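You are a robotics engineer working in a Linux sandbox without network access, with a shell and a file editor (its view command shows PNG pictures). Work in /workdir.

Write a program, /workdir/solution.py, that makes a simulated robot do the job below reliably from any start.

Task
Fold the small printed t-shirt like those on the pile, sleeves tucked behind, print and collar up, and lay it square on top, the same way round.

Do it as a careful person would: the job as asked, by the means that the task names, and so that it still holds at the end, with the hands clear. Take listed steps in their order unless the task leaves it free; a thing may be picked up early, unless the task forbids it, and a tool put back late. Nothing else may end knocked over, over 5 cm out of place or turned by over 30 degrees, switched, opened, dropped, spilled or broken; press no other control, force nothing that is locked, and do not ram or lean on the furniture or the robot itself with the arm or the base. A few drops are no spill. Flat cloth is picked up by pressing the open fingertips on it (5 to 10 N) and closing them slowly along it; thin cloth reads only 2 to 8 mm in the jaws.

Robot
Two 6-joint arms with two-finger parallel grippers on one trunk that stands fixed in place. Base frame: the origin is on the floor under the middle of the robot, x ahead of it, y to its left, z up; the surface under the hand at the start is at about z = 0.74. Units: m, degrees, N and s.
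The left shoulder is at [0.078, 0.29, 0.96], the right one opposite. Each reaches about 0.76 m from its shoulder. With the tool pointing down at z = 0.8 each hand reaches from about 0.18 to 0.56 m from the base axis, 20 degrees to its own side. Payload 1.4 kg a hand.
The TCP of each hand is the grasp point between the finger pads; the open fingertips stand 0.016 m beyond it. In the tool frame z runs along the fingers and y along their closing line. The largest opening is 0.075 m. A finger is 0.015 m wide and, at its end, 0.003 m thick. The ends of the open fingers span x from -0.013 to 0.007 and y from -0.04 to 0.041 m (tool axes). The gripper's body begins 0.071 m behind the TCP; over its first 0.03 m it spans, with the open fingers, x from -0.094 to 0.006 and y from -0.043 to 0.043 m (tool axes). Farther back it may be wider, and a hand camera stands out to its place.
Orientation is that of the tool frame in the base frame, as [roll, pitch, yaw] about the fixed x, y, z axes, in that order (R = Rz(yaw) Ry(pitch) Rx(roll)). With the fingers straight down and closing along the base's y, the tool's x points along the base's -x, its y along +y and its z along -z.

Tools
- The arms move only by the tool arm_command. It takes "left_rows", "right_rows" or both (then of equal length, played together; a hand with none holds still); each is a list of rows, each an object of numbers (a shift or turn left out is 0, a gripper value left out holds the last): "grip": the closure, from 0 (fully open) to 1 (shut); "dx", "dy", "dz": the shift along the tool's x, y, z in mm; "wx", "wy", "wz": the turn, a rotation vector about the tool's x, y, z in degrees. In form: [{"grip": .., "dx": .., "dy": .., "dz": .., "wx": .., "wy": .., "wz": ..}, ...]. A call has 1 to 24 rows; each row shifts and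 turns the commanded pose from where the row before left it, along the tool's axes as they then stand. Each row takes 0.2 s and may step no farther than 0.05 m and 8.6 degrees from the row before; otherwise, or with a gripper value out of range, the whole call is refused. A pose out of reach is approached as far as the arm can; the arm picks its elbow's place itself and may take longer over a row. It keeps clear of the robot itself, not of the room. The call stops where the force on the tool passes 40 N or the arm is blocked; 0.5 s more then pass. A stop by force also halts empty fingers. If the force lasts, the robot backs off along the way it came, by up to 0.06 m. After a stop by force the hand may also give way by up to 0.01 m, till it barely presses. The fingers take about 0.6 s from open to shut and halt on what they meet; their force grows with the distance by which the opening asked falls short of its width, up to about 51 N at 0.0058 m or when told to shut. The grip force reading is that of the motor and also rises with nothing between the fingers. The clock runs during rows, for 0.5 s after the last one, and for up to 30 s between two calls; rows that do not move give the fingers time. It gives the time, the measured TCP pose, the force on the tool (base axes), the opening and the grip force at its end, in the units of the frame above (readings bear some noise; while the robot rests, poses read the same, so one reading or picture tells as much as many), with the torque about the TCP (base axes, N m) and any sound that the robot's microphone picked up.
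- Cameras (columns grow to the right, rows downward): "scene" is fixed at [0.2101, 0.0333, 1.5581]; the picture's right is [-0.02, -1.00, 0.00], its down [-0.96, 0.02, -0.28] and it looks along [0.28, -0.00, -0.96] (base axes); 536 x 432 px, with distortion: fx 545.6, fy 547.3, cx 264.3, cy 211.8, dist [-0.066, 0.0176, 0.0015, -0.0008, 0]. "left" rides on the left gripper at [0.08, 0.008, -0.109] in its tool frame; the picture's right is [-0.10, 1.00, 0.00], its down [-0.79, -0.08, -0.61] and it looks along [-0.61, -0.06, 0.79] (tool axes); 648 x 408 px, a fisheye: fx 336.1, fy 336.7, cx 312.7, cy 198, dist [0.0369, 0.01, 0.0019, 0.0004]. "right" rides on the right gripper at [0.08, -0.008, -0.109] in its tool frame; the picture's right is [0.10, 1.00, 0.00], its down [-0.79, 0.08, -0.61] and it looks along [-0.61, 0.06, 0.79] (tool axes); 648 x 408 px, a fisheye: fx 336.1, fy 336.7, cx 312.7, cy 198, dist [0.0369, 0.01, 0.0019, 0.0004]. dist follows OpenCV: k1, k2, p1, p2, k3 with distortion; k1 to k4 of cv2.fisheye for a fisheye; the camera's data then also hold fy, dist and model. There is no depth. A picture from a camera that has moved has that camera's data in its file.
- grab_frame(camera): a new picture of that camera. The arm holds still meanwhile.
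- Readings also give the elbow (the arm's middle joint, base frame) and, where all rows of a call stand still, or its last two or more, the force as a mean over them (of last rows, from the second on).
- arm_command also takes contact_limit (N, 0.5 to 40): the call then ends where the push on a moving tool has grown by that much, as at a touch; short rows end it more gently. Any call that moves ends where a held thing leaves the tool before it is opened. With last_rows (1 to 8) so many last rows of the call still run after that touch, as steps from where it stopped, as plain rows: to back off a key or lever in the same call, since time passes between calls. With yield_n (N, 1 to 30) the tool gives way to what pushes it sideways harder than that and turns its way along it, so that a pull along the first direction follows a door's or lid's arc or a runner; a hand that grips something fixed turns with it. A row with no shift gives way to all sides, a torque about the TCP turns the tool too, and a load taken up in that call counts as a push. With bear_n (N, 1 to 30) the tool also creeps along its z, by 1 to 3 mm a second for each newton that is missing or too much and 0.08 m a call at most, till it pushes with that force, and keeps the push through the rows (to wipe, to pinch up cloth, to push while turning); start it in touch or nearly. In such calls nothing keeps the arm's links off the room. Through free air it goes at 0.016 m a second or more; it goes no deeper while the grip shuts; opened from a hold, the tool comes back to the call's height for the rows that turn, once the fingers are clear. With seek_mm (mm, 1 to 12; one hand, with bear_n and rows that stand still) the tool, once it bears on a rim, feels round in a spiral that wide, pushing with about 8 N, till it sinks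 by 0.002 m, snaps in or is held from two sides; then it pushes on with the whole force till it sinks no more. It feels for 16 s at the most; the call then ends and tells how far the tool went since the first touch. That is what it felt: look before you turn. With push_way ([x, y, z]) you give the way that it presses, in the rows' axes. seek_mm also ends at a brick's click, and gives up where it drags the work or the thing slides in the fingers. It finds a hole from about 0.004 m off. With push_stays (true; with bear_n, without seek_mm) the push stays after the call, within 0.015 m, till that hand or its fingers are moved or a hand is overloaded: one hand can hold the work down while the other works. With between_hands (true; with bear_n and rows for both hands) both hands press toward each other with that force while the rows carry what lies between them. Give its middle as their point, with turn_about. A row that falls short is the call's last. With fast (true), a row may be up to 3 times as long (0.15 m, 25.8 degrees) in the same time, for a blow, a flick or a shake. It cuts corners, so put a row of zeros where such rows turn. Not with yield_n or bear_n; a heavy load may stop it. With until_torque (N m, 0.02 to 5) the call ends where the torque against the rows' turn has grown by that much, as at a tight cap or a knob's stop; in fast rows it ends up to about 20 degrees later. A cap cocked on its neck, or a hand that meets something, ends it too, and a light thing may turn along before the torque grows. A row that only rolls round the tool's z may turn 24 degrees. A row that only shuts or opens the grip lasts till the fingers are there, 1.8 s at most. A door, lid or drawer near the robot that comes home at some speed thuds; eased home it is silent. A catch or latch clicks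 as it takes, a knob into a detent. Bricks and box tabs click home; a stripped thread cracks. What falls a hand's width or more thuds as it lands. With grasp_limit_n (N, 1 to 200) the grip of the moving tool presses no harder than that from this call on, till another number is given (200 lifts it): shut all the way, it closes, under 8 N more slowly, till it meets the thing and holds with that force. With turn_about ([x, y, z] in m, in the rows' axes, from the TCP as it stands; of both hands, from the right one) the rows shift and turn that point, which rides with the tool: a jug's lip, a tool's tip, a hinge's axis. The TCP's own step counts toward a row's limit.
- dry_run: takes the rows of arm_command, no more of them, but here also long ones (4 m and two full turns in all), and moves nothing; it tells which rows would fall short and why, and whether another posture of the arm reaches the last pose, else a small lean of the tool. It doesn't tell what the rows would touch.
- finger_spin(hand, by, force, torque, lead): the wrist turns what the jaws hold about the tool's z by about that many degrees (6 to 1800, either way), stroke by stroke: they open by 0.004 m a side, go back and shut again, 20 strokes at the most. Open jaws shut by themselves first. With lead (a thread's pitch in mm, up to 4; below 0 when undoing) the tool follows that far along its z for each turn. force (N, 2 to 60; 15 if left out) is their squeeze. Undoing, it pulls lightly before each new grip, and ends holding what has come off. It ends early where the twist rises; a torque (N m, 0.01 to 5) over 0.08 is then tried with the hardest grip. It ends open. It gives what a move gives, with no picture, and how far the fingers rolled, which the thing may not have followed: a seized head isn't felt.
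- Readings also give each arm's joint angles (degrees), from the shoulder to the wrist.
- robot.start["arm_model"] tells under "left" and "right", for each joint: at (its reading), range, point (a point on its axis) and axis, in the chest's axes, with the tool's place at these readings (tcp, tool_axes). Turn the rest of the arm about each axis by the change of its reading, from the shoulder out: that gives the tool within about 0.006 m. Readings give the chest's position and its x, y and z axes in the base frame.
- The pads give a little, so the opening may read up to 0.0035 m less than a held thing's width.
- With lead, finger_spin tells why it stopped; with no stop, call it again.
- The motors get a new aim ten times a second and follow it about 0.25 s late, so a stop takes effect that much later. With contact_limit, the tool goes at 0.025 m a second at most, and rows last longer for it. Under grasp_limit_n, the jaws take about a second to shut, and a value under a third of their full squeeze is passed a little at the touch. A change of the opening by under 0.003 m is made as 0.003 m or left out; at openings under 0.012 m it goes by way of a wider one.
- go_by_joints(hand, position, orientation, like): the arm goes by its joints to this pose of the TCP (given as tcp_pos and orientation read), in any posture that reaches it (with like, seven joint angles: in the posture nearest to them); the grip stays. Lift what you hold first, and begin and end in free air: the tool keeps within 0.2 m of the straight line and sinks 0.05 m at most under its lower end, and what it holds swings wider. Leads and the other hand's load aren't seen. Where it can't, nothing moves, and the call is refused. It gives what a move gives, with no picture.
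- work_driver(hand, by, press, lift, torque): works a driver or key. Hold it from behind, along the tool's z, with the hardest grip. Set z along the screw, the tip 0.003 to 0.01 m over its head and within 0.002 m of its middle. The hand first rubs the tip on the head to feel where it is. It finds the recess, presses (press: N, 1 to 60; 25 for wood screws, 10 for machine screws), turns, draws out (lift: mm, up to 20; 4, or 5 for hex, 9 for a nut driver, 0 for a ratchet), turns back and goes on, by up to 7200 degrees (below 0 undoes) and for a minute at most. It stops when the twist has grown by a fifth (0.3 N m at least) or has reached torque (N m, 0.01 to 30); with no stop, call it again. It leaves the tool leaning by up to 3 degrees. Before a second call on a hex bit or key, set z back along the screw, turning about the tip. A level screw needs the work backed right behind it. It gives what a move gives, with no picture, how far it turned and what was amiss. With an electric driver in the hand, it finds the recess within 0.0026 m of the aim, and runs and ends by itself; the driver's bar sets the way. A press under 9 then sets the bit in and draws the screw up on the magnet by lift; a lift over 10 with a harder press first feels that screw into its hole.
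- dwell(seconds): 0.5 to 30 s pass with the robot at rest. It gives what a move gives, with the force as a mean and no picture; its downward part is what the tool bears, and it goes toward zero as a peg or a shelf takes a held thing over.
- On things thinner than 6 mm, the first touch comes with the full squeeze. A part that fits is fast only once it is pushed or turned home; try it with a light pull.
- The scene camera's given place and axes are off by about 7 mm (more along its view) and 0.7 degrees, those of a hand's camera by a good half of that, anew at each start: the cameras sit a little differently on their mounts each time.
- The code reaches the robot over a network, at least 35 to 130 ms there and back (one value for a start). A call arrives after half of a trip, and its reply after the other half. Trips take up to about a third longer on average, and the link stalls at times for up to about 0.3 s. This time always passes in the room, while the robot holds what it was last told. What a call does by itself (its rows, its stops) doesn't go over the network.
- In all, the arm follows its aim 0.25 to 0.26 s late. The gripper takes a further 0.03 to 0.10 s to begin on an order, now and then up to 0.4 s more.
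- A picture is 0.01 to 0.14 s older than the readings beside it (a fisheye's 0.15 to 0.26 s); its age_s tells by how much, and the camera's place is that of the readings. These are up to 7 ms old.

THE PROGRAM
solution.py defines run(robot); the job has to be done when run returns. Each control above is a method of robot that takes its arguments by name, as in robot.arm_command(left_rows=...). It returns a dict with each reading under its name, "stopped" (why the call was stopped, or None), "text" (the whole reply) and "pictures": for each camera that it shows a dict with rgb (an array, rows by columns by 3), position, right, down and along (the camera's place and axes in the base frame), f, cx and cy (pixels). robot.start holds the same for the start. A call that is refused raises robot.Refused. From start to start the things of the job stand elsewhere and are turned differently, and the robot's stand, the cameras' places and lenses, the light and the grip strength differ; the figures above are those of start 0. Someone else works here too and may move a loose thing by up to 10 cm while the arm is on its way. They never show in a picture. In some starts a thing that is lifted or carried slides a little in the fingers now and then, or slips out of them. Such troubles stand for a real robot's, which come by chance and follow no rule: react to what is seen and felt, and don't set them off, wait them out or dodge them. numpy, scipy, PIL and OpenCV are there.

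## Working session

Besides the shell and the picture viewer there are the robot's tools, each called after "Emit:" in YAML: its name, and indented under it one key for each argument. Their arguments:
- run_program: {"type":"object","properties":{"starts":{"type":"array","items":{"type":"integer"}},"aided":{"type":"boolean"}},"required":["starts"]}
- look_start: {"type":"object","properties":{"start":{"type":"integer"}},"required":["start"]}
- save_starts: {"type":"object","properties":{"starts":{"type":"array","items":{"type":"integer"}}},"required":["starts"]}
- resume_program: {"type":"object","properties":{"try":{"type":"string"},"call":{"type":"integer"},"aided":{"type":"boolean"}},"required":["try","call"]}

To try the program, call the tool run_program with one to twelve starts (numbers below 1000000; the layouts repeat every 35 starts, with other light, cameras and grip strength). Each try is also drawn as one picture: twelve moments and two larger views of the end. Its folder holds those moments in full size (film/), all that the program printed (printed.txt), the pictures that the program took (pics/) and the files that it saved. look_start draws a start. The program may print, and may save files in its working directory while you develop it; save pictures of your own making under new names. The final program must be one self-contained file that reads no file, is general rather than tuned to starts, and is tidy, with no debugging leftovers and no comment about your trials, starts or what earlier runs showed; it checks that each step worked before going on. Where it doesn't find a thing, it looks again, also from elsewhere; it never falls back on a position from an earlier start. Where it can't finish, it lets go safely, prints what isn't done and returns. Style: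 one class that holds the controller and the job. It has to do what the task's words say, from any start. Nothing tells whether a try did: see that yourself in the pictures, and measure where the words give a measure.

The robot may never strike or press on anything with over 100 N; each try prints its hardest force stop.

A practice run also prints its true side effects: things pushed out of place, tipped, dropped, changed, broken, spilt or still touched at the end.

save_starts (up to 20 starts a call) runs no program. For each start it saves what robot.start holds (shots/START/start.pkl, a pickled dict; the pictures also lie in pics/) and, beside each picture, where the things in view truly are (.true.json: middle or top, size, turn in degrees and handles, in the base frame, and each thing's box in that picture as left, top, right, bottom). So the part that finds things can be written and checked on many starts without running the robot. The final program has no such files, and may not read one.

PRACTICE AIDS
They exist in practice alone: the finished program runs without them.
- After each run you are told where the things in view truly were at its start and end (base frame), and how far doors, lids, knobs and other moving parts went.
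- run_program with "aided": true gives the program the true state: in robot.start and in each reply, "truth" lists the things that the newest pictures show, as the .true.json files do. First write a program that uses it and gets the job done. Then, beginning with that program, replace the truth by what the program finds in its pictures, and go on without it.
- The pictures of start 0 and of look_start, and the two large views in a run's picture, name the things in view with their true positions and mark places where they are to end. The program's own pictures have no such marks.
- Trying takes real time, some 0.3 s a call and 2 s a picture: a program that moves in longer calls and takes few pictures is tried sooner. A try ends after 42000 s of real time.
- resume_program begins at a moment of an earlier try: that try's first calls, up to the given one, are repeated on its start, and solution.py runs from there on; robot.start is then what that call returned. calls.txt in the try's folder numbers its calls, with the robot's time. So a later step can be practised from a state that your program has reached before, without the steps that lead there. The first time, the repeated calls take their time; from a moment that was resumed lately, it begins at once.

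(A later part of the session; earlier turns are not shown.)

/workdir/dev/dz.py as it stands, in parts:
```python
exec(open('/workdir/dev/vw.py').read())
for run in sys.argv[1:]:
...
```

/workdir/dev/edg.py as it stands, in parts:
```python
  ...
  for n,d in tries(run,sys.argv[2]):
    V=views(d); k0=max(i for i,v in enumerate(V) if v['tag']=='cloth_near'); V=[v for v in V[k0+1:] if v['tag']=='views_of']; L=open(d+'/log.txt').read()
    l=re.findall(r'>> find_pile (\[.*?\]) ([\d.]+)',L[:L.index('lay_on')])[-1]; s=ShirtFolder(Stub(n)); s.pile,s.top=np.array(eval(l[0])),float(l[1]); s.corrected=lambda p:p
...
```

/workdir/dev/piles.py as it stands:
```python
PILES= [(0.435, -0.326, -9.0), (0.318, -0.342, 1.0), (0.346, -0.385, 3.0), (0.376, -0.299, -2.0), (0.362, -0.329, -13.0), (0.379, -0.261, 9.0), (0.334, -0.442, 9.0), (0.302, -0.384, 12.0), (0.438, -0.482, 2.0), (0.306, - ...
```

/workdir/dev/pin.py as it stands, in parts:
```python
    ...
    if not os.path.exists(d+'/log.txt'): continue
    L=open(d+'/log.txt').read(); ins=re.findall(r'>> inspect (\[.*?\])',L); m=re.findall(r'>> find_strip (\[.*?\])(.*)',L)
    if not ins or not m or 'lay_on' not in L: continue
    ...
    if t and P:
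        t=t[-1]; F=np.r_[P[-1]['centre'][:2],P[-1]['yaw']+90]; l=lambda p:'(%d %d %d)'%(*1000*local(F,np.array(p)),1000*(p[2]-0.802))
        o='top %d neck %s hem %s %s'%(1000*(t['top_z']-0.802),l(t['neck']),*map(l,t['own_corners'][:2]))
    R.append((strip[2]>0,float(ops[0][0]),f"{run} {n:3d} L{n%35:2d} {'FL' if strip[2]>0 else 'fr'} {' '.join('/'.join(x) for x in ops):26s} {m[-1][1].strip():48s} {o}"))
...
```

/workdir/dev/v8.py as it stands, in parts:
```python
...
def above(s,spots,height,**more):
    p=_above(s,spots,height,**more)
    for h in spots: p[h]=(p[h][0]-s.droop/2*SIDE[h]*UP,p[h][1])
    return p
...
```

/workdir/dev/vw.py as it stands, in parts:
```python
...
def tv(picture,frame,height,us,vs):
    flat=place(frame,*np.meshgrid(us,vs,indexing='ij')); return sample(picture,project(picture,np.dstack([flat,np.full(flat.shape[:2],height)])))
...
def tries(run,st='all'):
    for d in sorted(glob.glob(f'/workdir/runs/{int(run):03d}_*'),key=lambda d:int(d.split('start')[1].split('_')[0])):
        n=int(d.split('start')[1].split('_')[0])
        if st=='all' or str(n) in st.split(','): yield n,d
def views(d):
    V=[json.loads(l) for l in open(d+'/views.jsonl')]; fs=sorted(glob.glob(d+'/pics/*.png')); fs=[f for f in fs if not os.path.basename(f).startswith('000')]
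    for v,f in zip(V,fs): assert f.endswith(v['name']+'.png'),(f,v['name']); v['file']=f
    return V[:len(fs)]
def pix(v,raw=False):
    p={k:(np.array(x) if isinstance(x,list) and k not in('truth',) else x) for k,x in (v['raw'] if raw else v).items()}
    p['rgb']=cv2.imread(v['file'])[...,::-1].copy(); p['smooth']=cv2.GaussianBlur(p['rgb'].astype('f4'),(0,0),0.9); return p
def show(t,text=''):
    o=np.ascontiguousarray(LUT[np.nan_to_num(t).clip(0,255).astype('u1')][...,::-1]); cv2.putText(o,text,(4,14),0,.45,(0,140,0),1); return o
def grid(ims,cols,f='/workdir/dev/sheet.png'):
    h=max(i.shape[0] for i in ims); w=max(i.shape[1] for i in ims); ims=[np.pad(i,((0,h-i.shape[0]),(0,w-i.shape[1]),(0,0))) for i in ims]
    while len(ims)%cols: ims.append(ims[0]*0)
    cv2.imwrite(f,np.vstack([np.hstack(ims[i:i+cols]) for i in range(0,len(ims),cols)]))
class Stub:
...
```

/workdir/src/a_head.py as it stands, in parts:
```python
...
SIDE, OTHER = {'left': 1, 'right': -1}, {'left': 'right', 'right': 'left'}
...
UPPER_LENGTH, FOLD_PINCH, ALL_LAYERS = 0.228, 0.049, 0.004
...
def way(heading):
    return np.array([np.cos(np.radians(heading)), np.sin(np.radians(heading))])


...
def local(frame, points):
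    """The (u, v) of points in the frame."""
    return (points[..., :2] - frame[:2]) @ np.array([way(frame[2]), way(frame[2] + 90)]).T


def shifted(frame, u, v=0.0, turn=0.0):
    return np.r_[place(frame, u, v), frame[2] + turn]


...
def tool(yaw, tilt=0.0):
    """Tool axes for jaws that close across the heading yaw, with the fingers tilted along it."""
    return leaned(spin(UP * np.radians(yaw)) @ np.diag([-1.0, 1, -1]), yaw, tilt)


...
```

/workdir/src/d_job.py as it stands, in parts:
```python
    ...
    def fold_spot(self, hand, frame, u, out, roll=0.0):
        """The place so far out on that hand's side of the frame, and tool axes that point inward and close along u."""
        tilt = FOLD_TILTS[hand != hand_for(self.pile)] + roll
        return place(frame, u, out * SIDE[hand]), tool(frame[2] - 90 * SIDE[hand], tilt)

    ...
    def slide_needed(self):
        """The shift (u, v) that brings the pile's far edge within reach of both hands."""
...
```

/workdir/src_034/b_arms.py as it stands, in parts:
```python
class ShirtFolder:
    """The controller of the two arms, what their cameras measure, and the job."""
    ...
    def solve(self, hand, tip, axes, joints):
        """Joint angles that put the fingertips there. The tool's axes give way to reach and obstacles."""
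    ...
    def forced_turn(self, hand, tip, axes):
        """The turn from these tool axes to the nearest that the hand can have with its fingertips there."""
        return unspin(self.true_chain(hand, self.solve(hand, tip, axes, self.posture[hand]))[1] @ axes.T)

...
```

```bash
cd /workdir && python3 dev/ev2.py 37 all steps | cut -c1-200
```

```text
531 0 off   -3 top 43 mid [-19, 1] neck [95, -7] 2 corners [[-125, -73], [-101, 93], [71, -101], [96, 89]] hem [[61, 15], [61, -81]] [6, 9]
531 1 off    6 top 42 mid [-19, 3] neck [97, 0] 2 corners [[-124, -74], [-102, 93], [68, -103], [90, 98]] hem [[61, 18], [62, -79]] [4, 7]
531 2 off    5 top 42 mid [-18, 1] neck [96, -2] 2 corners [[-125, -73], [-102, 93], [67, -104], [93, 96]] hem [[61, 18], [62, -79]] [4, 7]
531 3 off    7 top 33 mid [-18, 1] neck [99, -3] 2 corners [[-128, -75], [-102, 94], [67, -106], [96, 96]] hem [[65, 17], [62, -80]] [5, 8]
531 4 off    7 top 33 mid [-18, 1] neck [99, -3] 2 corners [[-128, -75], [-102, 94], [67, -106], [96, 96]] hem [[65, 17], [62, -80]] [5, 8]
531 5 off   14 top 33 mid [-19, 2] neck [100, -3] 2 corners [[-127, -75], [-105, 94], [68, -105], [95, 97]] hem [[64, 17], [62, -80]] [5, 8]
534 0 off    0 top 41 mid [-12, 5] neck [93, -1] 2 corners [[-109, 90], [-103, -77], [91, -82], [93, 104]] hem [[73, 32], [82, -42]] [13, 11]
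534 1 off   -8 top 39 mid [-9, 0] neck [103, -10] 2 corners [[-103, 86], [-97, -82], [92, -99], [99, 98]] hem [[73, 32], [86, -54]] [11, 9]
534 2 off   -1 top 39 mid [-8, 2] neck [107, -7] 2 corners [[-103, 86], [-102, -77], [92, -94], [99, 104]] hem [[74, 33], [86, -52]] [11, 8]
534 3 off   -2 top 33 mid [-9, 2] neck [105, -7] 2 corners [[-107, 90], [-106, -80], [91, -96], [99, 102]] hem [[74, 33], [85, -53]] [10, 8]
570 0 off    6 top 43 mid [-14, 0] neck [94, 5] 2 corners [[-102, -92], [-101, 86], [78, -103], [78, 98]] hem [[76, 46], [66, -12]] [23, 21]
570 1 off    0 top 42 mid [-13, -2] neck [101, -3] 2 corners [[-111, -83], [-99, 86], [78, -106], [82, 93]] hem [[80, 45], [67, -13]] [15, 15]
570 2 off    0 top 42 mid [-13, -2] neck [102, -3] 2 corners [[-111, -83], [-98, 86], [78, -106], [82, 93]] hem [[81, 45], [67, -13]] [15, 15]
570 3 off    0 top 36 mid [-14, -2] neck [100, -2] 2 corners [[-116, -83], [-106, 87], [78, -106], [81, 94]] hem [[84, 47], [67, -14]] [8, 12]
570 4 off    0 top 36 mid [-14, -2] neck [100, -2] 2 corners [[-116, -83], [-106, 87], [78, -106], [81, 94]] hem [[84, 47], [67, -14]] [8, 12]
570 5 off   -2 top 36 mid [-15, -3] neck [100, -4] 2 corners [[-117, -85], [-106, 85], [80, 92], [82, -101]] hem [[84, 45], [67, -16]] [8, 12]
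571 0 off   32 top 43 mid [-15, 9] neck [89, 37] 3 corners [[-106, 86], [-105, -84], [58, 128], [91, -76]] hem [[42, 104], [48, -27]] [-17, 10]
571 1 off    7 top 43 mid [-13, 2] neck [97, 14] 3 corners [[-106, -84], [-104, 79], [72, 113], [93, -93]] hem [[46, 102], [44, -38]] [-17, 7]
571 2 off    6 top 43 mid [-13, 2] neck [97, 13] 3 corners [[-106, -84], [-104, 78], [72, 112], [93, -94]] hem [[46, 102], [44, -38]] [-17, 8]
571 3 off   12 top 34 mid [-14, 3] neck [97, 19] 2 corners [[-111, 78], [-109, -85], [66, 118], [90, -98]] hem [[45, 101], [46, -37]] [-23, 8]
571 4 off   12 top 34 mid [-14, 3] neck [97, 19] 2 corners [[-111, 78], [-109, -85], [66, 118], [90, -98]] hem [[45, 101], [46, -37]] [-23, 8]
571 5 off   15 top 34 mid [-14, 3] neck [97, 19] 3 corners [[-112, 78], [-109, -86], [69, 111], [90, -99]] hem [[43, 104], [45, -36]] [-25, 8]
574 0 off    0 top 42 mid [-8, 2] neck [104, 5] 2 corners [[-106, -80], [-98, 76], [87, 99], [103, -92]] hem [[76, 48], [84, -36]] [10, 10]
574 1 off    2 top 41 mid [-7, 3] neck [108, 8] 2 corners [[-105, -79], [-100, 77], [87, 102], [104, -89]] hem [[78, 53], [84, -35]] [5, 9]
574 2 off    1 top 40 mid [-5, 2] neck [111, 6] 2 corners [[-102, -82], [-98, 75], [88, 101], [109, -93]] hem [[78, 52], [88, -36]] [5, 8]
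574 3 off    3 top 34 mid [-7, 1] neck [109, 6] 2 corners [[-106, 73], [-99, -90], [86, 103], [103, -99]] hem [[79, 55], [86, -39]] [5, 8]
574 4 off    5 top 34 mid [-7, 1] neck [109, 6] 2 corners [[-106, 73], [-99, -90], [86, 103], [103, -99]] hem [[79, 55], [86, -39]] [5, 8]
574 5 off   12 top 34 mid [-7, 0] neck [109, 7] 2 corners [[-107, 73], [-100, -91], [83, 103], [103, -98]] hem [[78, 56], [86, -39]] [5, 8]
576 0 off    6 top 44 mid [-11, 3] neck [101, 2] 2 corners [[-105, -73], [-102, 83], [89, -85], [99, 97]] hem [[45, 27], [79, -62]] [11, 10]
576 1 off   -8 top 43 mid [-8, -1] neck [107, -12] 2 corners [[-106, -74], [-89, 88], [88, -98], [108, 83]] hem [[46, 27], [77, -77]] [11, 8]
576 2 off   -6 top 42 mid [-8, 0] neck [109, -10] 2 corners [[-105, -74], [-90, 89], [88, -97], [109, 86]] hem [[45, 28], [77, -77]] [11, 8]
576 3 off   -4 top 36 mid [-8, 1] neck [109, -10] 2 corners [[-107, -77], [-102, 85], [89, -96], [110, 88]] hem [[49, 32], [77, -77]] [8, 8]
576 4 off   -4 top 36 mid [-8, 1] neck [109, -10] 2 corners [[-107, -77], [-102, 85], [89, -96], [110, 88]] hem [[49, 32], [77, -77]] [8, 8]
576 5 off    0 top 36 mid [-8, 2] neck [109, -8] 2 corners [[-106, -77], [-102, 86], [91, -94], [110, 91]] hem [[48, 34], [78, -75]] [8, 8]
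579 0 off    5 top 46 mid [-9, 5] neck [104, -1] 6 corners [[-100, -80], [-100, 86], [90, -88], [103, 96]] hem [[67, 7], [72, -33]] [13, 11]
579 1 off   -9 top 45 mid [-7, 1] neck [110, -13] 2 corners [[-100, -81], [-94, 83], [88, -102], [111, 84]] hem [[66, 4], [72, -38]] [8, 5]
579 2 off   -4 top 45 mid [-5, 4] neck [111, -7] 2 corners [[-96, -81], [-94, 85], [92, -95], [110, 94]] hem [[67, 9], [74, -37]] [7, 5]
579 3 off   -8 top 37 mid [-5, 4] neck [111, -8] 2 corners [[-101, -84], [-98, 86], [93, -96], [104, 98]] hem [[69, 9], [75, -39]] [7, 5]
579 4 off   -7 top 37 mid [-5, 4] neck [111, -8] 2 corners [[-101, -84], [-98, 86], [93, -96], [104, 98]] hem [[69, 9], [75, -39]] [7, 5]
579 5 off   -5 top 37 mid [-6, 3] neck [111, -9] 2 corners [[-101, -84], [-99, 87], [92, -96], [103, 98]] hem [[68, 9], [74, -39]] [7, 5]
580 0 off   28 top 51 mid [-6, 8] neck [96, 31] 2 corners [[-102, 71], [-84, -84], [92, 85], [110, -81]] hem [[75, 68], [59, -14]] [4, 11]
580 1 off   -9 top 44 mid [-3, -5] neck [112, -7] 6 corners [[-100, 72], [-92, -85], [100, 72], [105, -105]] hem [[78, 67], [61, -47]] [5, 8]
580 2 off   -4 top 43 mid [-1, -2] neck [118, -5] -3 corners [[-101, 73], [-90, -85], [108, -102], [109, 73]] hem [[78, 72], [64, -43]] [4, 8]
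580 3 off   -9 top 36 mid [-1, -2] neck [119, -6] -3 corners [[-104, 74], [-94, -84], [110, -103], [110, 72]] hem [[79, 72], [66, -42]] [5, 8]
580 4 off   -8 top 36 mid [-1, -2] neck [119, -6] -3 corners [[-104, 74], [-94, -84], [110, -103], [110, 72]] hem [[79, 72], [66, -42]] [5, 8]
580 5 off   -7 top 36 mid [-2, -3] neck [119, -10] -5 corners [[-104, 75], [-96, -82], [108, -106], [111, 69]] hem [[80, 70], [65, -45]] [5, 8]
583 0 off   12 top 47 mid [-17, 7] neck [101, 21] 9 corners [[-113, 75], [-107, -78], [84, 103], [111, -63]] hem [[50, 42], [50, 7]] [14, 26]
583 1 off   -7 top 47 mid [-14, 1] neck [107, 0] 4 corners [[-108, -78], [-105, 79], [87, 94], [108, -91]] hem [[53, 41], [52, -2]] [11, 13]
583 2 off   -5 top 45 mid [-14, 2] neck [109, 1] 2 corners [[-108, -78], [-105, 79], [87, 98], [108, -90]] hem [[52, 41], [52, -2]] [8, 13]
583 3 off   -3 top 37 mid [-15, 2] neck [108, 2] 4 corners [[-110, -81], [-110, 81], [86, 99], [110, -88]] hem [[56, 42], [52, -4]] [7, 10]
583 4 off   -3 top 37 mid [-15, 2] neck [108, 2] 4 corners [[-110, -81], [-110, 81], [86, 99], [110, -88]] hem [[56, 42], [52, -4]] [7, 10]
583 5 off    3 top 37 mid [-15, 2] neck [108, 3] 4 corners [[-110, 81], [-109, -82], [85, 100], [110, -88]] hem [[56, 42], [52, -4]] [7, 10]
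585 0 off   29 top 50 mid [-15, 4] neck [79, 24] 22 corners [[-103, -85], [-100, 87], [44, 115], [96, -71]] hem [[90, 13], [68, -29]] [5, 19]
585 1 off    2 top 45 mid [-14, -5] neck [92, 12] 14 corners [[-107, -85], [-92, 82], [83, -111], [96, 62]] hem [[93, 6], [65, -60]] [5, 8]
585 2 off    3 top 45 mid [-14, -5] neck [92, 11] 13 corners [[-107, -85], [-91, 82], [87, -108], [97, 62]] hem [[93, 6], [65, -61]] [5, 7]
585 3 off    7 top 32 mid [-15, -3] neck [93, 16] 14 corners [[-110, -86], [-101, 86], [85, -109], [97, 66]] hem [[93, 9], [67, -60]] [4, 8]
585 4 off    8 top 32 mid [-15, -3] neck [93, 16] 14 corners [[-110, -86], [-101, 86], [85, -109], [97, 66]] hem [[93, 9], [67, -60]] [4, 8]
585 5 off    5 top 31 mid [-14, -4] neck [93, 16] 14 corners [[-108, -87], [-101, 86], [86, -109], [99, 67]] hem [[94, 8], [67, -59]] [4, 8]
590 0 off  -14 top 43 mid [-12, -1] neck [98, -14] 2 corners [[-113, -70], [-106, 74], [85, -94], [99, 90]] hem [[60, 23], [69, -60]] [4, 7]
590 1 off   18 top 45 mid [-9, 8] neck [107, 11] 2 corners [[-107, 75], [-100, -75], [93, -77], [96, 109]] hem [[63, 37], [70, -58]] [4, 4]
590 2 off   10 top 44 mid [-8, 5] neck [109, 0] 2 corners [[-106, 75], [-102, -77], [92, -88], [100, 99]] hem [[64, 35], [68, -67]] [4, 4]
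590 3 off   11 top 44 mid [-8, 5] neck [109, -1] 2 corners [[-106, 75], [-103, -77], [92, -89], [99, 98]] hem [[64, 35], [68, -69]] [4, 4]
590 4 off    7 top 34 mid [-10, 5] neck [106, 2] 2 corners [[-107, -78], [-106, 77], [90, 109], [91, -88]] hem [[64, 35], [70, -70]] [5, 4]
592 0 off    1 top 44 mid [-8, 0] neck [105, 4] 8 corners [[-103, -85], [-102, 88], [91, -93], [94, 103]] hem [[72, 8], [65, -74]] [23, 13]
592 1 off   -5 top 41 mid [-6, -3] neck [109, 0] 2 corners [[-104, 80], [-103, -86], [89, 107], [97, -98]] hem [[73, 8], [68, -82]] [16, 7]
592 2 off   -3 top 40 mid [-6, -2] neck [110, 2] 2 corners [[-105, 80], [-102, -86], [90, 108], [93, -103]] hem [[73, 9], [68, -82]] [12, 7]
592 3 off   -4 top 36 mid [-6, -1] neck [110, 3] 2 corners [[-104, -89], [-97, 89], [91, 110], [94, -103]] hem [[75, 11], [69, -83]] [11, 6]
```

View /workdir/dev/sheet.png

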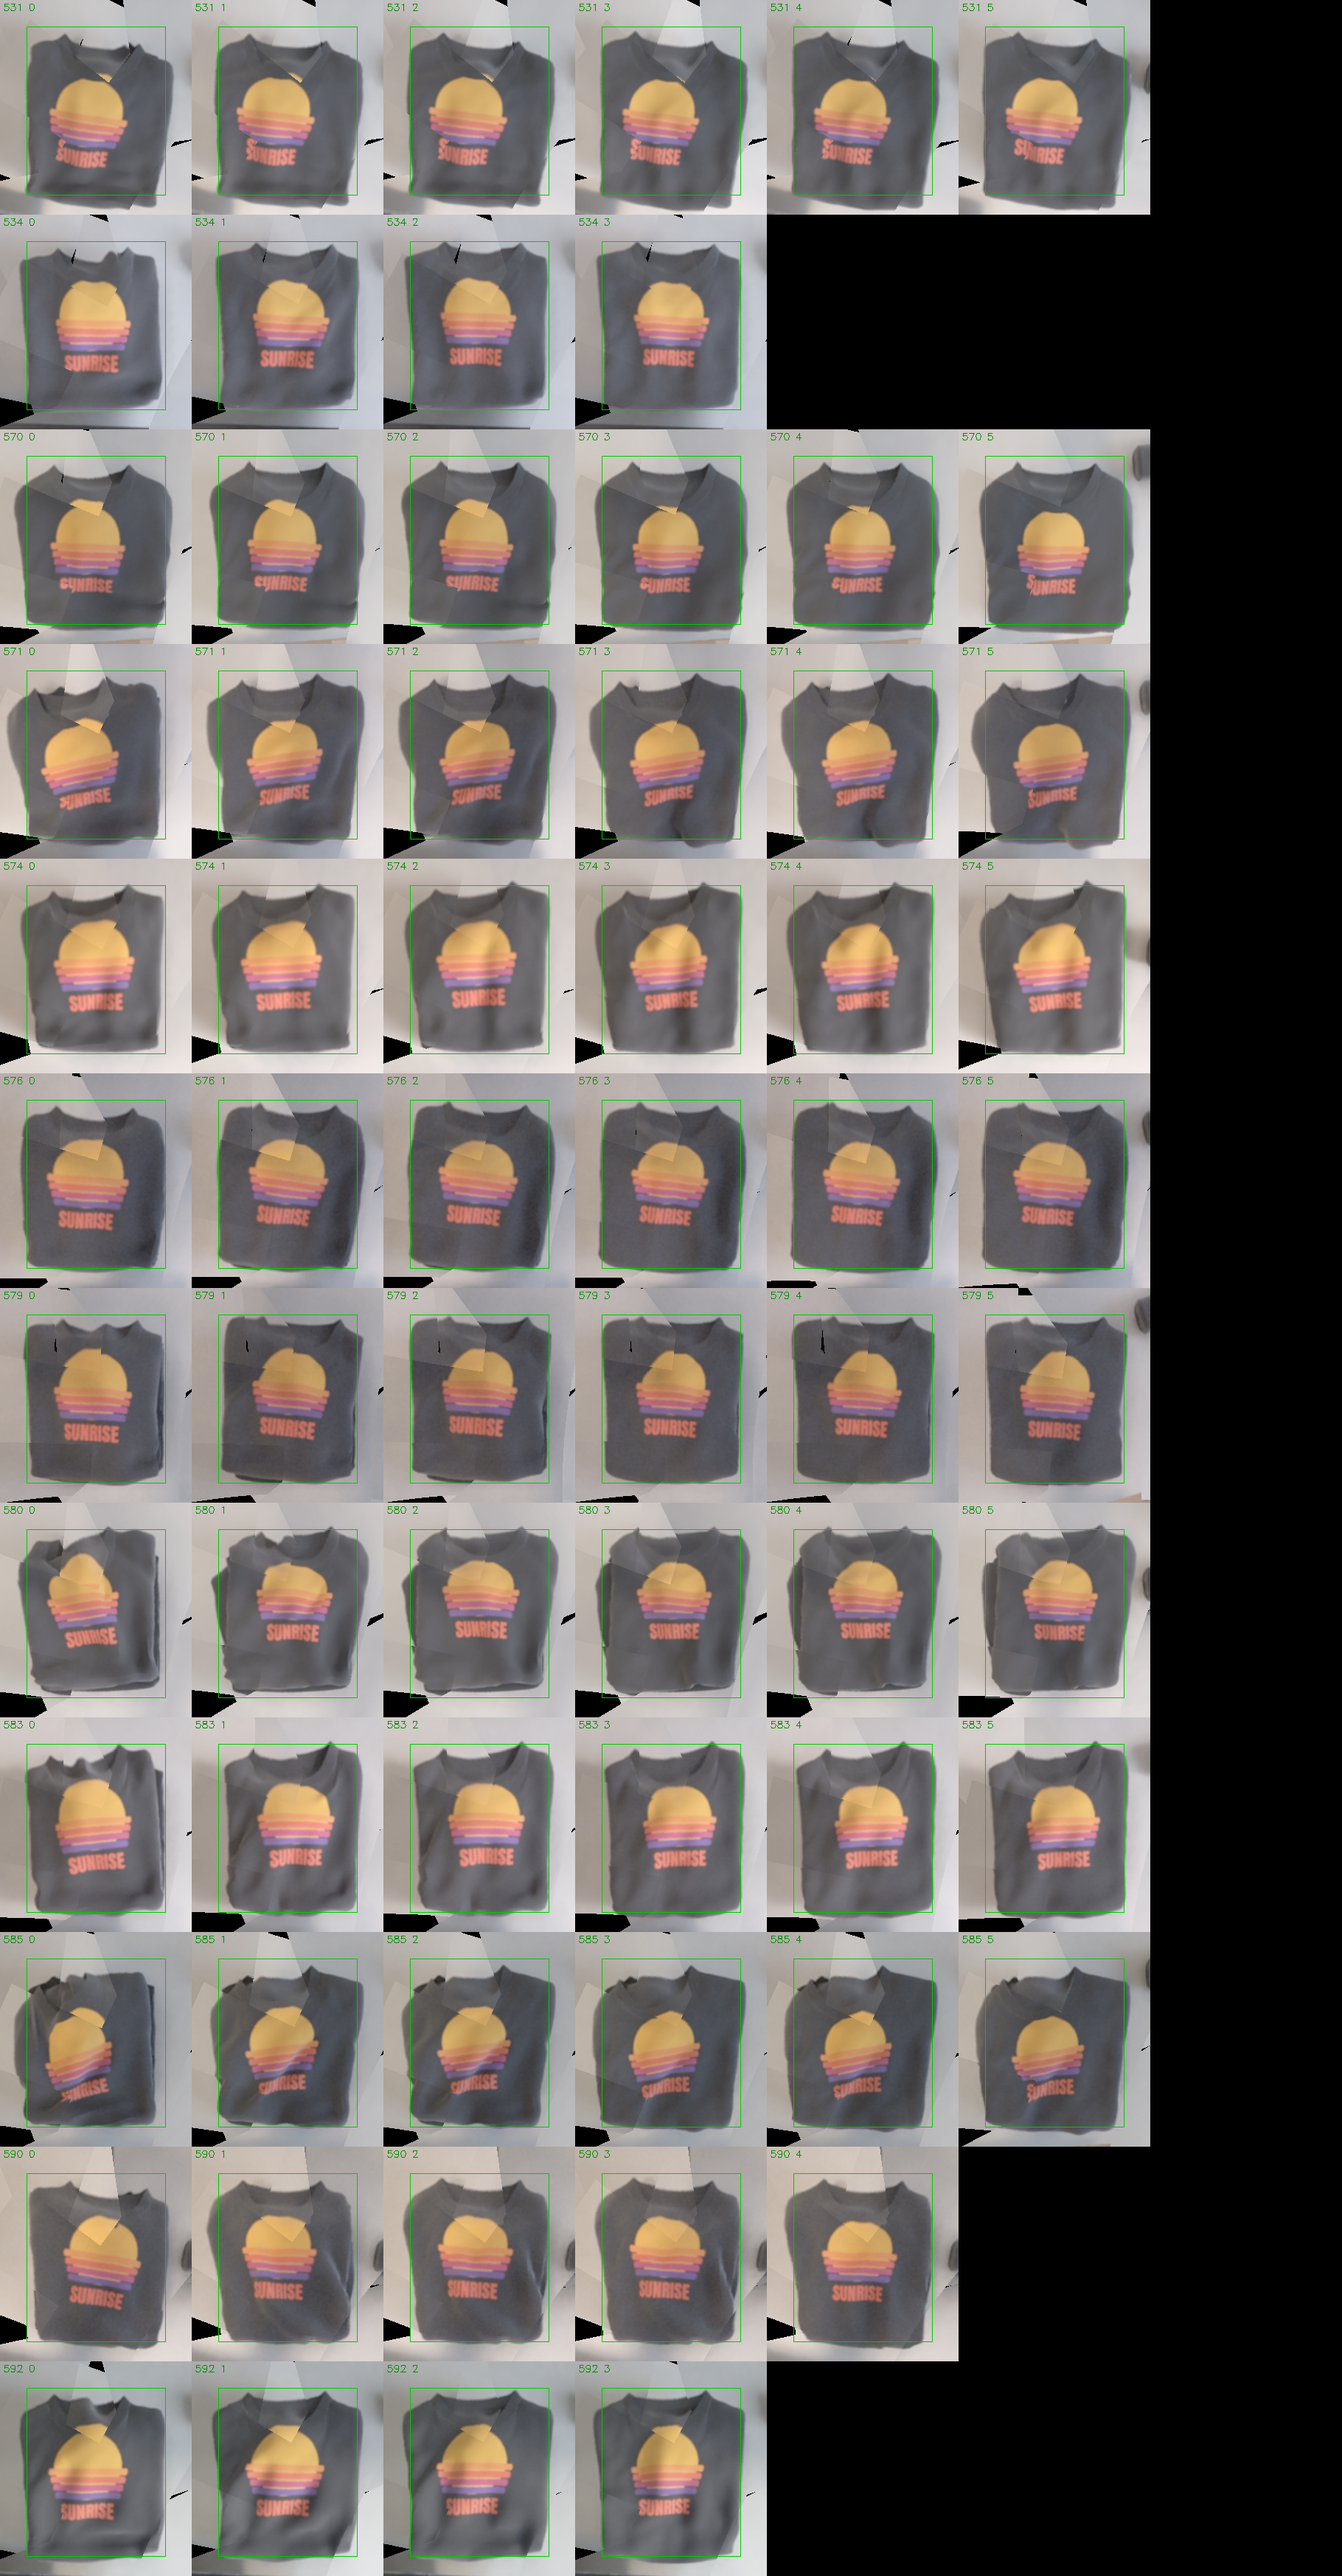

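```bash
cd /workdir && python3 - <<'E'
import glob,re,numpy as np,os
T1=[];T2=[];F=[]
for d in sorted(glob.glob('runs/0[23]*_*')):
    if not os.path.exists(d+'/log.txt'): continue
    L=open(d+'/log.txt').read()
    if '>> find_strip' not in L or 'lay_on' not in L: continue
    a=L[:L.index('>> find_strip')]
    cl=[[float(x) for x in re.findall(r' o([\d.]+)',l)] for l in a.split('\n') if l.startswith('close')]
    T1+=[x for c in cl for x in c if x<15]
    K=L[L.rindex('>> find_strip'):]
    st=eval(re.findall(r'>> find_strip (\[.*?\])',L)[-1])
    ops=[[float(x) for x in re.findall(r' o([\d.]+)',l)] for l in K.split('\n') if l.startswith('close')]
    lay=[[float(x) for x in re.findall(r' o([\d.]+)',l)] for l in K.split('\n') if l.startswith('lay_on')]
    if ops: F.append((d[5:],'FL' if st[2]>0 else 'fr',ops,lay[-1]))
print('tuck',np.percentile(T1,[0,5,25,50,75,95,100]))
for g in ('FL','fr'):
    for k in (0,1): print(g,k,sorted(f[2][0][k] for f in F if f[1]==g and int(f[0][:3])>=28))
for f in F:
    if min(f[2][0])<4.15: print(f)
E
```

```text
tuck [1.6   2.615 2.9   3.1   3.4   3.8   4.8  ]
FL 0 [3.2, 3.4, 3.8, 3.8, 4.6, 4.7, 4.8, 4.9, 4.9, 5.0, 5.1, 5.1, 5.1, 5.1, 5.1, 5.2, 5.3, 5.5, 5.5]
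FL 1 [3.9, 4.4, 4.9, 5.2, 5.4, 5.5, 5.5, 5.5, 5.6, 5.6, 5.6, 5.7, 5.7, 5.7, 5.8, 5.9, 5.9, 5.9, 6.1]
fr 0 [4.2, 4.2, 4.5, 4.5, 4.8, 4.8, 4.8, 4.9, 4.9, 5.0, 5.0, 5.0, 5.0, 5.0, 5.0, 5.1, 5.2, 5.3, 5.3, 5.3, 5.4, 5.4, 5.4, 5.4, 5.5, 5.5, 5.5, 5.5, 5.5, 5.5, 5.5, 5.6, 5.7, 5.8, 5.8]
fr 1 [4.2, 4.4, 4.5, 4.5, 4.7, 5.0, 5.1, 5.2, 5.2, 5.2, 5.2, 5.3, 5.3, 5.3, 5.3, 5.3, 5.4, 5.4, 5.4, 5.4, 5.5, 5.5, 5.5, 5.5, 5.5, 5.5, 5.5, 5.6, 5.6, 5.6, 5.6, 5.6, 5.7, 5.8, 5.8]
('022_start26', 'fr', [[4.1, 6.1]], [74.5, 74.8])
('022_start57', 'fr', [[5.4, 3.7], [5.3, 5.3]], [4.8, 4.9])
('037_start570', 'FL', [[4.7, 3.9], [4.7, 5.1]], [4.3, 4.7])
('037_start571', 'FL', [[3.4, 5.4], [4.8, 5.4]], [4.8, 5.1])
('037_start585', 'FL', [[3.8, 5.7], [3.8, 5.7], [4.6, 5.5]], [4.4, 5.0])
('038_start583', 'FL', [[3.8, 5.7], [3.4, 5.7], [5.7, 5.7]], [5.3, 4.9])
('038_start585', 'FL', [[3.2, 5.9], [3.2, 5.9], [5.9, 5.9]], [5.7, 5.3])
```

```bash
cd /workdir && cat > dev/flap.py <<'E'
exec(open('/workdir/dev/vw.py').read())
ims=[]
for run in sys.argv[1:]:
  for n,d in tries(run):
    L=open(d+'/log.txt').read(); m=re.findall(r'>> find_strip (\[.*?\])(.*)',L)
    if not m: continue
    strip=np.array(eval(m[-1][0])); K=L[L.rindex('>> find_strip'):]; ops=[re.findall(r' o([\d.]+)',l) for l in K.split('\n') if l.startswith('close')]
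    V=[v for v in views(d) if v['tag']=='cloth_near']; t=[x for v in V for x in v['truth'] if x['name'].startswith('small')]
    if not t: continue
    t=t[-1]; l=lambda p:'(%d %d %d)'%(*1000*local(strip,np.array(p)),1000*(p[2]-0.742))
    print(run,n,'FL' if strip[2]>0 else 'fr','/'.join(ops[0]),'own',*map(l,t['own_corners']),'neck',l(t['neck']),'top %d'%(1000*(t['top_z']-0.742)),'corn',*map(l,t['corners']))
    v=[v for v in V if v['name']=='scene'][-1]
    if strip[2]>0:
        o=show(tv(pix(v),strip,0.748,np.arange(0.48,-0.02,-0.0015),np.arange(0.13,-0.13,-0.0015)),f'{n} {ops[0][0]}'); ims.append(o)
grid(ims,9)
E
python3 dev/flap.py 29 37 38 | sort -k3,4 | cut -c1-210
```

```text
38 585 FL 3.2/5.9 own (-12 37 0) (6 -28 0) (343 -56 -1) (303 -14 10) neck (419 -2 0) top 27 corn (-10 82 8) (3 -103 10) (415 -84 17) (425 53 2)
37 571 FL 3.4/5.4 own (-6 31 0) (8 -30 -1) (346 -1 3) (321 -19 13) neck (425 10 0) top 26 corn (-1 83 12) (6 -86 5) (415 -82 3) (437 63 8)
37 585 FL 3.8/5.7 own (-11 37 0) (2 -50 0) (334 -36 7) (311 -15 10) neck (419 -5 0) top 30 corn (-7 84 0) (0 -93 14) (433 -59 2) (405 82 7)
38 583 FL 3.8/5.7 own (-7 30 0) (3 -18 0) (334 10 5) (319 8 8) neck (420 -1 0) top 27 corn (0 94 12) (2 -84 9) (414 -78 24) (407 83 0)
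37 570 FL 4.7/3.9 own (-9 37 0) (10 -45 -1) (349 28 3) (309 -28 11) neck (425 6 0) top 26 corn (-4 87 10) (11 -96 7) (418 -93 19) (432 63 1)
38 571 FL 4.8/4.4 own (-6 30 0) (12 -17 0) (349 -16 11) (315 -3 12) neck (423 5 0) top 33 corn (0 88 11) (5 -85 6) (408 -82 12) (433 60 3)
37 583 FL 4.9/4.9 own (-4 49 0) (6 -28 -1) (342 -33 6) (315 0 9) neck (426 -1 0) top 25 corn (0 95 3) (10 -95 2) (425 -76 16) (415 83 2)
29 25 FL 4.9/5.2 own (-11 20 0) (0 -47 0) (334 -49 6) (304 -41 7) neck (420 -1 0) top 30 corn (-5 83 10) (2 -93 0) (402 -97 14) (405 84 0)
38 574 FL 5.0/5.6 own (-12 28 0) (1 -35 0) (333 -9 12) (318 0 8) neck (420 3 0) top 27 corn (-6 84 2) (2 -96 11) (414 -83 12) (409 81 4)
37 580 FL 5.1/5.5 own (-13 34 0) (5 -21 0) (350 -19 7) (302 16 13) neck (419 4 0) top 29 corn (-7 80 0) (4 -90 3) (416 -83 13) (430 58 3)
38 580 FL 5.1/5.5 own (-12 36 0) (8 -25 0) (340 -33 -1) (298 7 8) neck (420 -6 0) top 28 corn (-7 82 1) (8 -94 5) (420 -82 16) (417 63 4)
38 568 FL 5.1/5.6 own (-3 30 0) (5 -23 0) (334 -6 12) (326 7 9) neck (427 0 0) top 27 corn (6 92 10) (6 -86 11) (421 -74 7) (420 78 6)
38 570 FL 5.1/5.9 own (-11 25 0) (13 -35 0) (350 29 3) (315 -37 11) neck (424 6 0) top 30 corn (-5 83 1) (8 -95 11) (417 -84 22) (434 62 2)
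29 20 FL 5.1/6.1 own (-10 49 0) (2 -45 0) (345 -33 0) (305 19 19) neck (420 -5 0) top 28 corn (-3 94 1) (2 -101 8) (436 -58 1) (435 49 2)
38 593 FL 5.2/5.8 own (-2 25 0) (16 -6 2) (355 -13 14) (319 10 5) neck (429 12 0) top 27 corn (2 88 10) (10 -78 9) (424 -84 14) (440 66 3)
37 574 FL 5.5/5.6 own (-7 20 0) (7 -25 -1) (343 14 3) (325 -25 10) neck (422 -2 0) top 26 corn (-3 76 0) (6 -94 5) (417 -85 14) (413 76 5)
29 92 fr 4.2/5.4 own (-8 18 0) (6 -62 -1) (304 -3 23) (332 72 -1) neck (417 19 0) top 31 corn (-5 -77 13) (410 -59 17) (418 86 10) (-2 90 11)
29 127 fr 4.2/5.5 own (-4 17 0) (3 -60 0) (313 -8 10) (318 53 -1) neck (416 24 0) top 31 corn (-1 -76 20) (409 -62 7) (415 91 8) (0 95 4)
38 531 fr 4.5/5.6 own (0 22 0) (2 -56 0) (303 13 11) (334 49 -1) neck (426 7 0) top 25 corn (1 -89 3) (421 -69 7) (438 60 1) (6 90 1)
38 592 fr 4.8/5.3 own (1 24 0) (-4 -73 0) (298 2 11) (344 29 5) neck (420 5 0) top 28 corn (-2 -90 16) (415 -71 6) (410 88 6) (4 87 0)
37 534 fr 4.8/5.5 own (5 23 0) (10 -64 0) (302 6 11) (354 39 -1) neck (422 3 0) top 26 corn (-2 -72 23) (410 -82 2) (421 81 9) (6 93 1)
37 579 fr 4.9/5.7 own (3 28 0) (-7 -44 0) (314 -2 10) (338 15 15) neck (421 10 0) top 26 corn (-1 -89 3) (411 -75 1) (420 86 10) (4 94 12)
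37 592 fr 5.0/4.5 own (0 18 0) (0 -61 0) (312 -3 10) (340 49 -1) neck (426 10 0) top 27 corn (4 -102 9) (422 -68 5) (440 61 8) (5 88 4)
29 57 fr 5.0/5.6 own (-3 23 0) (8 -41 0) (304 -24 16) (328 58 -1) neck (416 13 0) top 29 corn (-8 -76 2) (413 -62 5) (413 89 10) (-1 90 1)
37 531 fr 5.0/5.6 own (0 22 0) (-2 -63 0) (310 23 7) (335 90 -1) neck (425 17 0) top 28 corn (0 -95 8) (412 -77 6) (438 68 5) (4 99 9)
29 22 fr 5.1/4.5 own (-3 26 0) (-10 -35 0) (314 12 16) (336 84 -1) neck (418 3 0) top 29 corn (-3 -91 6) (413 -73 7) (408 88 7) (0 92 6)
29 35 fr 5.3/5.1 own (21 38 1) (23 -52 0) (343 73 -1) (346 -7 3) neck (451 6 0) top 25 corn (28 -99 0) (444 -69 7) (451 76 1) (32 96 10)
38 590 fr 5.3/5.3 own (9 0 0) (-9 -41 0) (312 1 12) (353 44 -1) neck (423 1 0) top 26 corn (-3 -88 5) (409 -81 0) (415 82 13) (9 81 15)
29 54 fr 5.4/5.4 own (0 37 0) (-9 -51 0) (303 2 12) (347 8 4) neck (421 5 0) top 27 corn (-3 -97 4) (416 -72 7) (414 89 12) (2 92 15)
29 0 fr 5.4/5.8 own (4 17 0) (-4 -73 0) (307 -4 7) (344 24 5) neck (420 -1 0) top 27 corn (2 -95 12) (433 -54 3) (417 80 13) (4 87 13)
29 4 fr 5.5/5.2 own (1 38 0) (-9 -54 0) (303 5 10) (350 27 -1) neck (422 0 0) top 29 corn (-7 -89 0) (408 -83 4) (414 85 1) (6 85 25)
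37 576 fr 5.5/5.2 own (6 16 0) (-8 -69 0) (296 12 10) (353 68 -1) neck (425 10 0) top 24 corn (-2 -96 10) (412 -75 4) (427 83 16) (6 97 3)
37 590 fr 5.5/5.3 own (8 6 -1) (-4 -44 0) (318 14 12) (351 -12 3) neck (425 7 0) top 25 corn (0 -90 5) (413 -79 7) (424 80 19) (7 84 6)
29 16 fr 5.5/5.5 own (3 14 -1) (-1 -57 0) (320 0 11) (334 38 1) neck (425 17 0) top 27 corn (0 -92 0) (412 -77 4) (426 87 8) (6 91 9)
38 579 fr 5.5/5.5 own (5 28 0) (-4 -30 0) (333 3 11) (339 -16 3) neck (422 9 0) top 22 corn (0 -83 7) (412 -75 9) (422 87 10) (5 93 13)
29 19 fr 5.6/5.2 own (2 18 0) (-8 -47 0) (313 -24 12) (348 17 10) neck (418 8 0) top 28 corn (-1 -92 5) (411 -68 6) (415 91 9) (2 91 11)
```

View /workdir/dev/sheet.png

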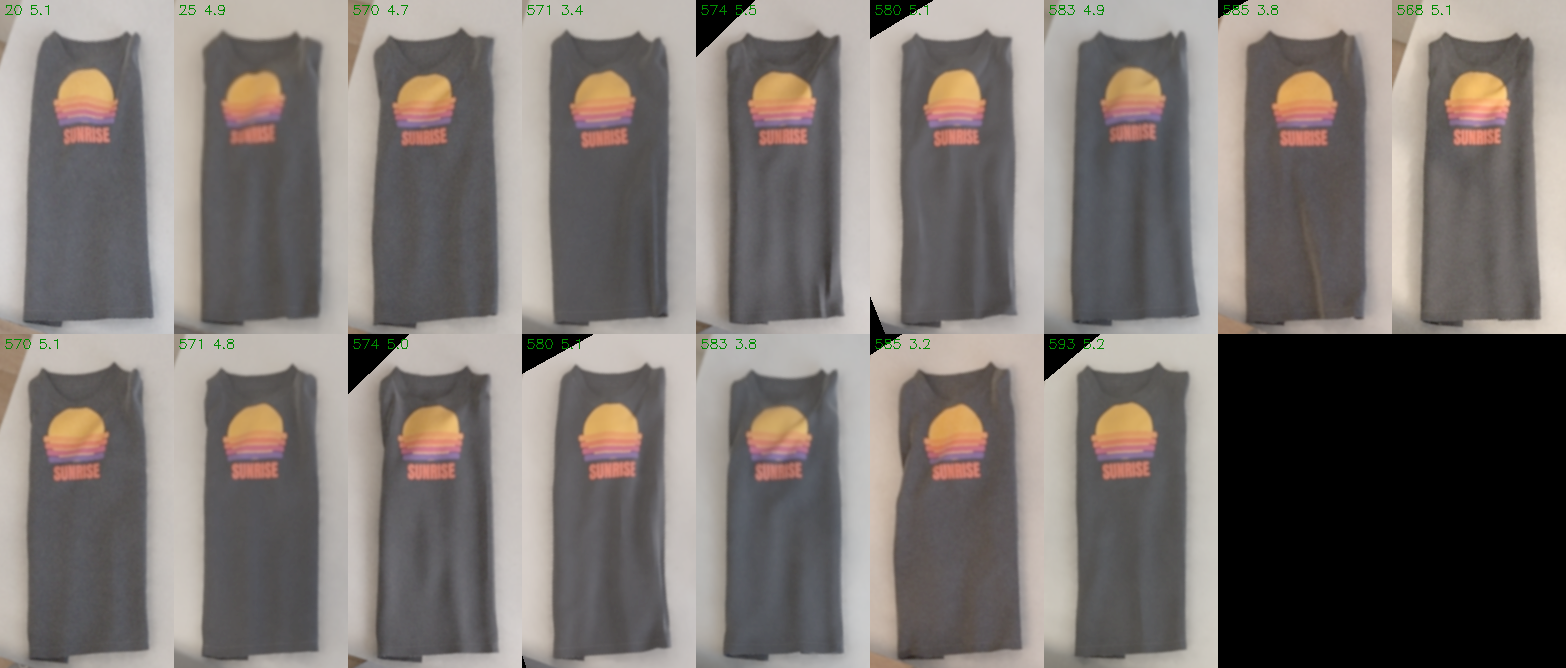

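```bash
cd /workdir && cat dev/fake_more.py; cat > dev/roll.py <<'E'
exec(open('/workdir/dev/vw.py').read())
for lay,sh in ((8,18),(10,18),(11,18),(14,18),(20,18),(23,18),(25,18),(33,18)):
    o=''
    for reach in (0.745,0.725,0.705,0.685):
        CARRY_REACH=reach
        s=ShirtFolder(Stub(lay)); s.pile,s.top=np.array(PILES[lay]),0.802; f,by=s.slide_needed(); s.pile=shifted(s.pile,f,by)
        r={}
        for h,roll in (('left',12),('right',35)):
            sp=s.above({h:s.fold_spot(h,s.pile,0.1245,0.052,roll)},0.06+UPPER_LENGTH)[h]
            s.posture[h]=s.solve(h,np.array([0.43,0.05*SIDE[h],1.0]),tool(-90*SIDE[h],40),s.posture[h])
            t=np.degrees(s.forced_turn(h,*sp)); r[h]=(roll-SIDE[h]*t[:2]@way(s.pile[2]),t[:2]@way(s.pile[2]+90),t[2])
        o+=' | by%4d L %3d %3d %3d R %3d %3d %3d'%(1000*by,*r['left'],*r['right'])
    print('%2d'%lay,o)
E
python3 dev/roll.py
```

```text
slide=D.slide_pile
def slide2(s,f,by): st['pile']=np.array([9.,9,0]); slide(s,f,by); st['pile']=s.pile; W.append('slide%.0f,%.0f'%(1000*f,1000*by))
D.slide_pile=slide2
if os.environ.get('ERR'):
    carry=D.carry
    def carry2(s,*p):
        carry(s,*p)
        if sys._getframe(1).f_code.co_name=='lay_on':
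            Rz=m.spin(m.UP*np.radians(s.pile[2])); W.append(' '.join('%s(%d %d %d)q%d'%(h[0],*np.degrees(Rz.T@m.unspin(s.true_chain(h,s.posture[h])[1]@s.goal[h][1].T)),np.degrees(s.posture[h][5])) for h in m.SIDE))
    D.carry=carry2Traceback (most recent call last):
  File "/workdir/dev/roll.py", line 6, in <module>
    s=ShirtFolder(Stub(lay)); s.pile,s.top=np.array(PILES[lay]),0.802; f,by=s.slide_needed(); s.pile=shifted(s.pile,f,by)
                                                                            ~~~~~~~~~~~~~~^^
  File "<string>", line 931, in slide_needed
Trouble: the pile is out of reach
```

```bash
cd /workdir && sed -i 's/for reach in (0.745,0.725,0.705,0.685)/for reach in (0.745,0.725,0.71)/' dev/roll.py && python3 dev/roll.py
```

```text
 8  | by 175 L  37 -15  13 R  32 -15 -21 | by 200 L  33 -13  11 R  33 -14 -19 | by 220 L  31 -11  10 R  34 -13 -18
10  | by 135 L  37 -14  12 R  29 -14 -20 | by 160 L  33 -12  11 R  30 -13 -18 | by 180 L  30 -11  10 R  31 -12 -17
11  | by  65 L  37 -13  11 R  26 -21 -19 | by  90 L  33 -11   9 R  27 -15 -21 | by 110 L  30  -9   8 R  29 -13 -19
14  | by 150 L  37 -13  11 R  30 -17 -23 | by 175 L  33 -11   9 R  31 -15 -21 | by 195 L  30  -9   8 R  31 -14 -20
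20  | by 155 L  37 -19  16 R  35 -12 -16 | by 185 L  33 -17  14 R  36 -10 -14 | by 205 L  31 -15  13 R  36  -9 -12
23  | by  45 L  37 -15  13 R  28 -14 -20 | by  70 L  33 -13  11 R  29 -12 -18 | by  90 L  31 -12  10 R  30 -11 -16
25  | by  55 L  37 -14  12 R  28 -15 -22 | by  80 L  33 -12  10 R  29 -14 -20 | by 100 L  30 -10   9 R  30 -13 -18
33  | by  95 L  37 -13  11 R  25 -20 -19 | by 120 L  33 -11   9 R  27 -14 -21 | by 140 L  30 -10   8 R  28 -13 -19
```

```bash
cd /workdir && python3 dev/ev2.py 38 all | awk '$2==0' | cut -c1-200
```

```text
531 0 off  -12 top 42 mid [-19, -2] neck [91, -13] 2 corners [[-117, -71], [-112, 80], [78, -98], [90, 87]] hem [[47, 43], [56, -71]] [13, 4]
568 0 off   -5 top 50 mid [-2, 3] neck [108, -6] 11 corners [[-99, -85], [-93, 78], [93, 94], [101, -92]] hem [[82, 33], [79, -7]] [15, 15]
570 0 off   29 top 51 mid [-11, 1] neck [101, 31] 19 corners [[-107, 81], [-97, -91], [81, 76], [85, -93]] hem [[83, 18], [72, -32]] [10, 13]
571 0 off   14 top 41 mid [-10, -2] neck [100, 15] 2 corners [[-108, -80], [-97, 84], [84, -102], [99, 89]] hem [[76, 59], [63, -39]] [17, 16]
574 0 off    7 top 48 mid [-11, 0] neck [95, 8] 6 corners [[-109, -82], [-96, 80], [84, 93], [85, -97]] hem [[82, 34], [74, -24]] [5, 14]
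579 0 off    6 top 49 mid [-10, 6] neck [99, -3] 12 corners [[-102, 83], [-100, -80], [90, 101], [91, -74]] hem [[60, -5], [83, -22]] [3, 8]
580 0 off   -3 top 47 mid [-2, 0] neck [105, -5] 2 corners [[-94, -78], [-89, 82], [92, -108], [98, 84]] hem [[84, 24], [89, -22]] [8, 14]
583 0 off   25 top 55 mid [-16, -4] neck [76, 14] 24 corners [[-105, -87], [-103, 77], [82, 65], [88, -86]] hem [[82, 31], [74, -56]] [7, 8]
585 0 off   30 top 57 mid [-18, -2] neck [79, 24] 17 corners [[-106, -79], [-99, 84], [46, 76], [99, -61]] hem [[61, 29], [69, -31]] [14, 13]
590 0 off  -19 top 46 mid [-14, -5] neck [91, -20] 6 corners [[-122, -71], [-98, 80], [77, -103], [95, 81]] hem [[54, -1], [74, -75]] [14, 2]
592 0 off    0 top 44 mid [-15, 4] neck [96, 3] 10 corners [[-110, 78], [-100, -83], [90, 95], [91, -72]] hem [[62, 62], [83, -52]] [2, 6]
593 0 off   11 top 45 mid [-14, 1] neck [99, 12] 11 corners [[-113, -75], [-111, 75], [83, 95], [91, -85]] hem [[75, 31], [56, -17]] [7, 23]
```

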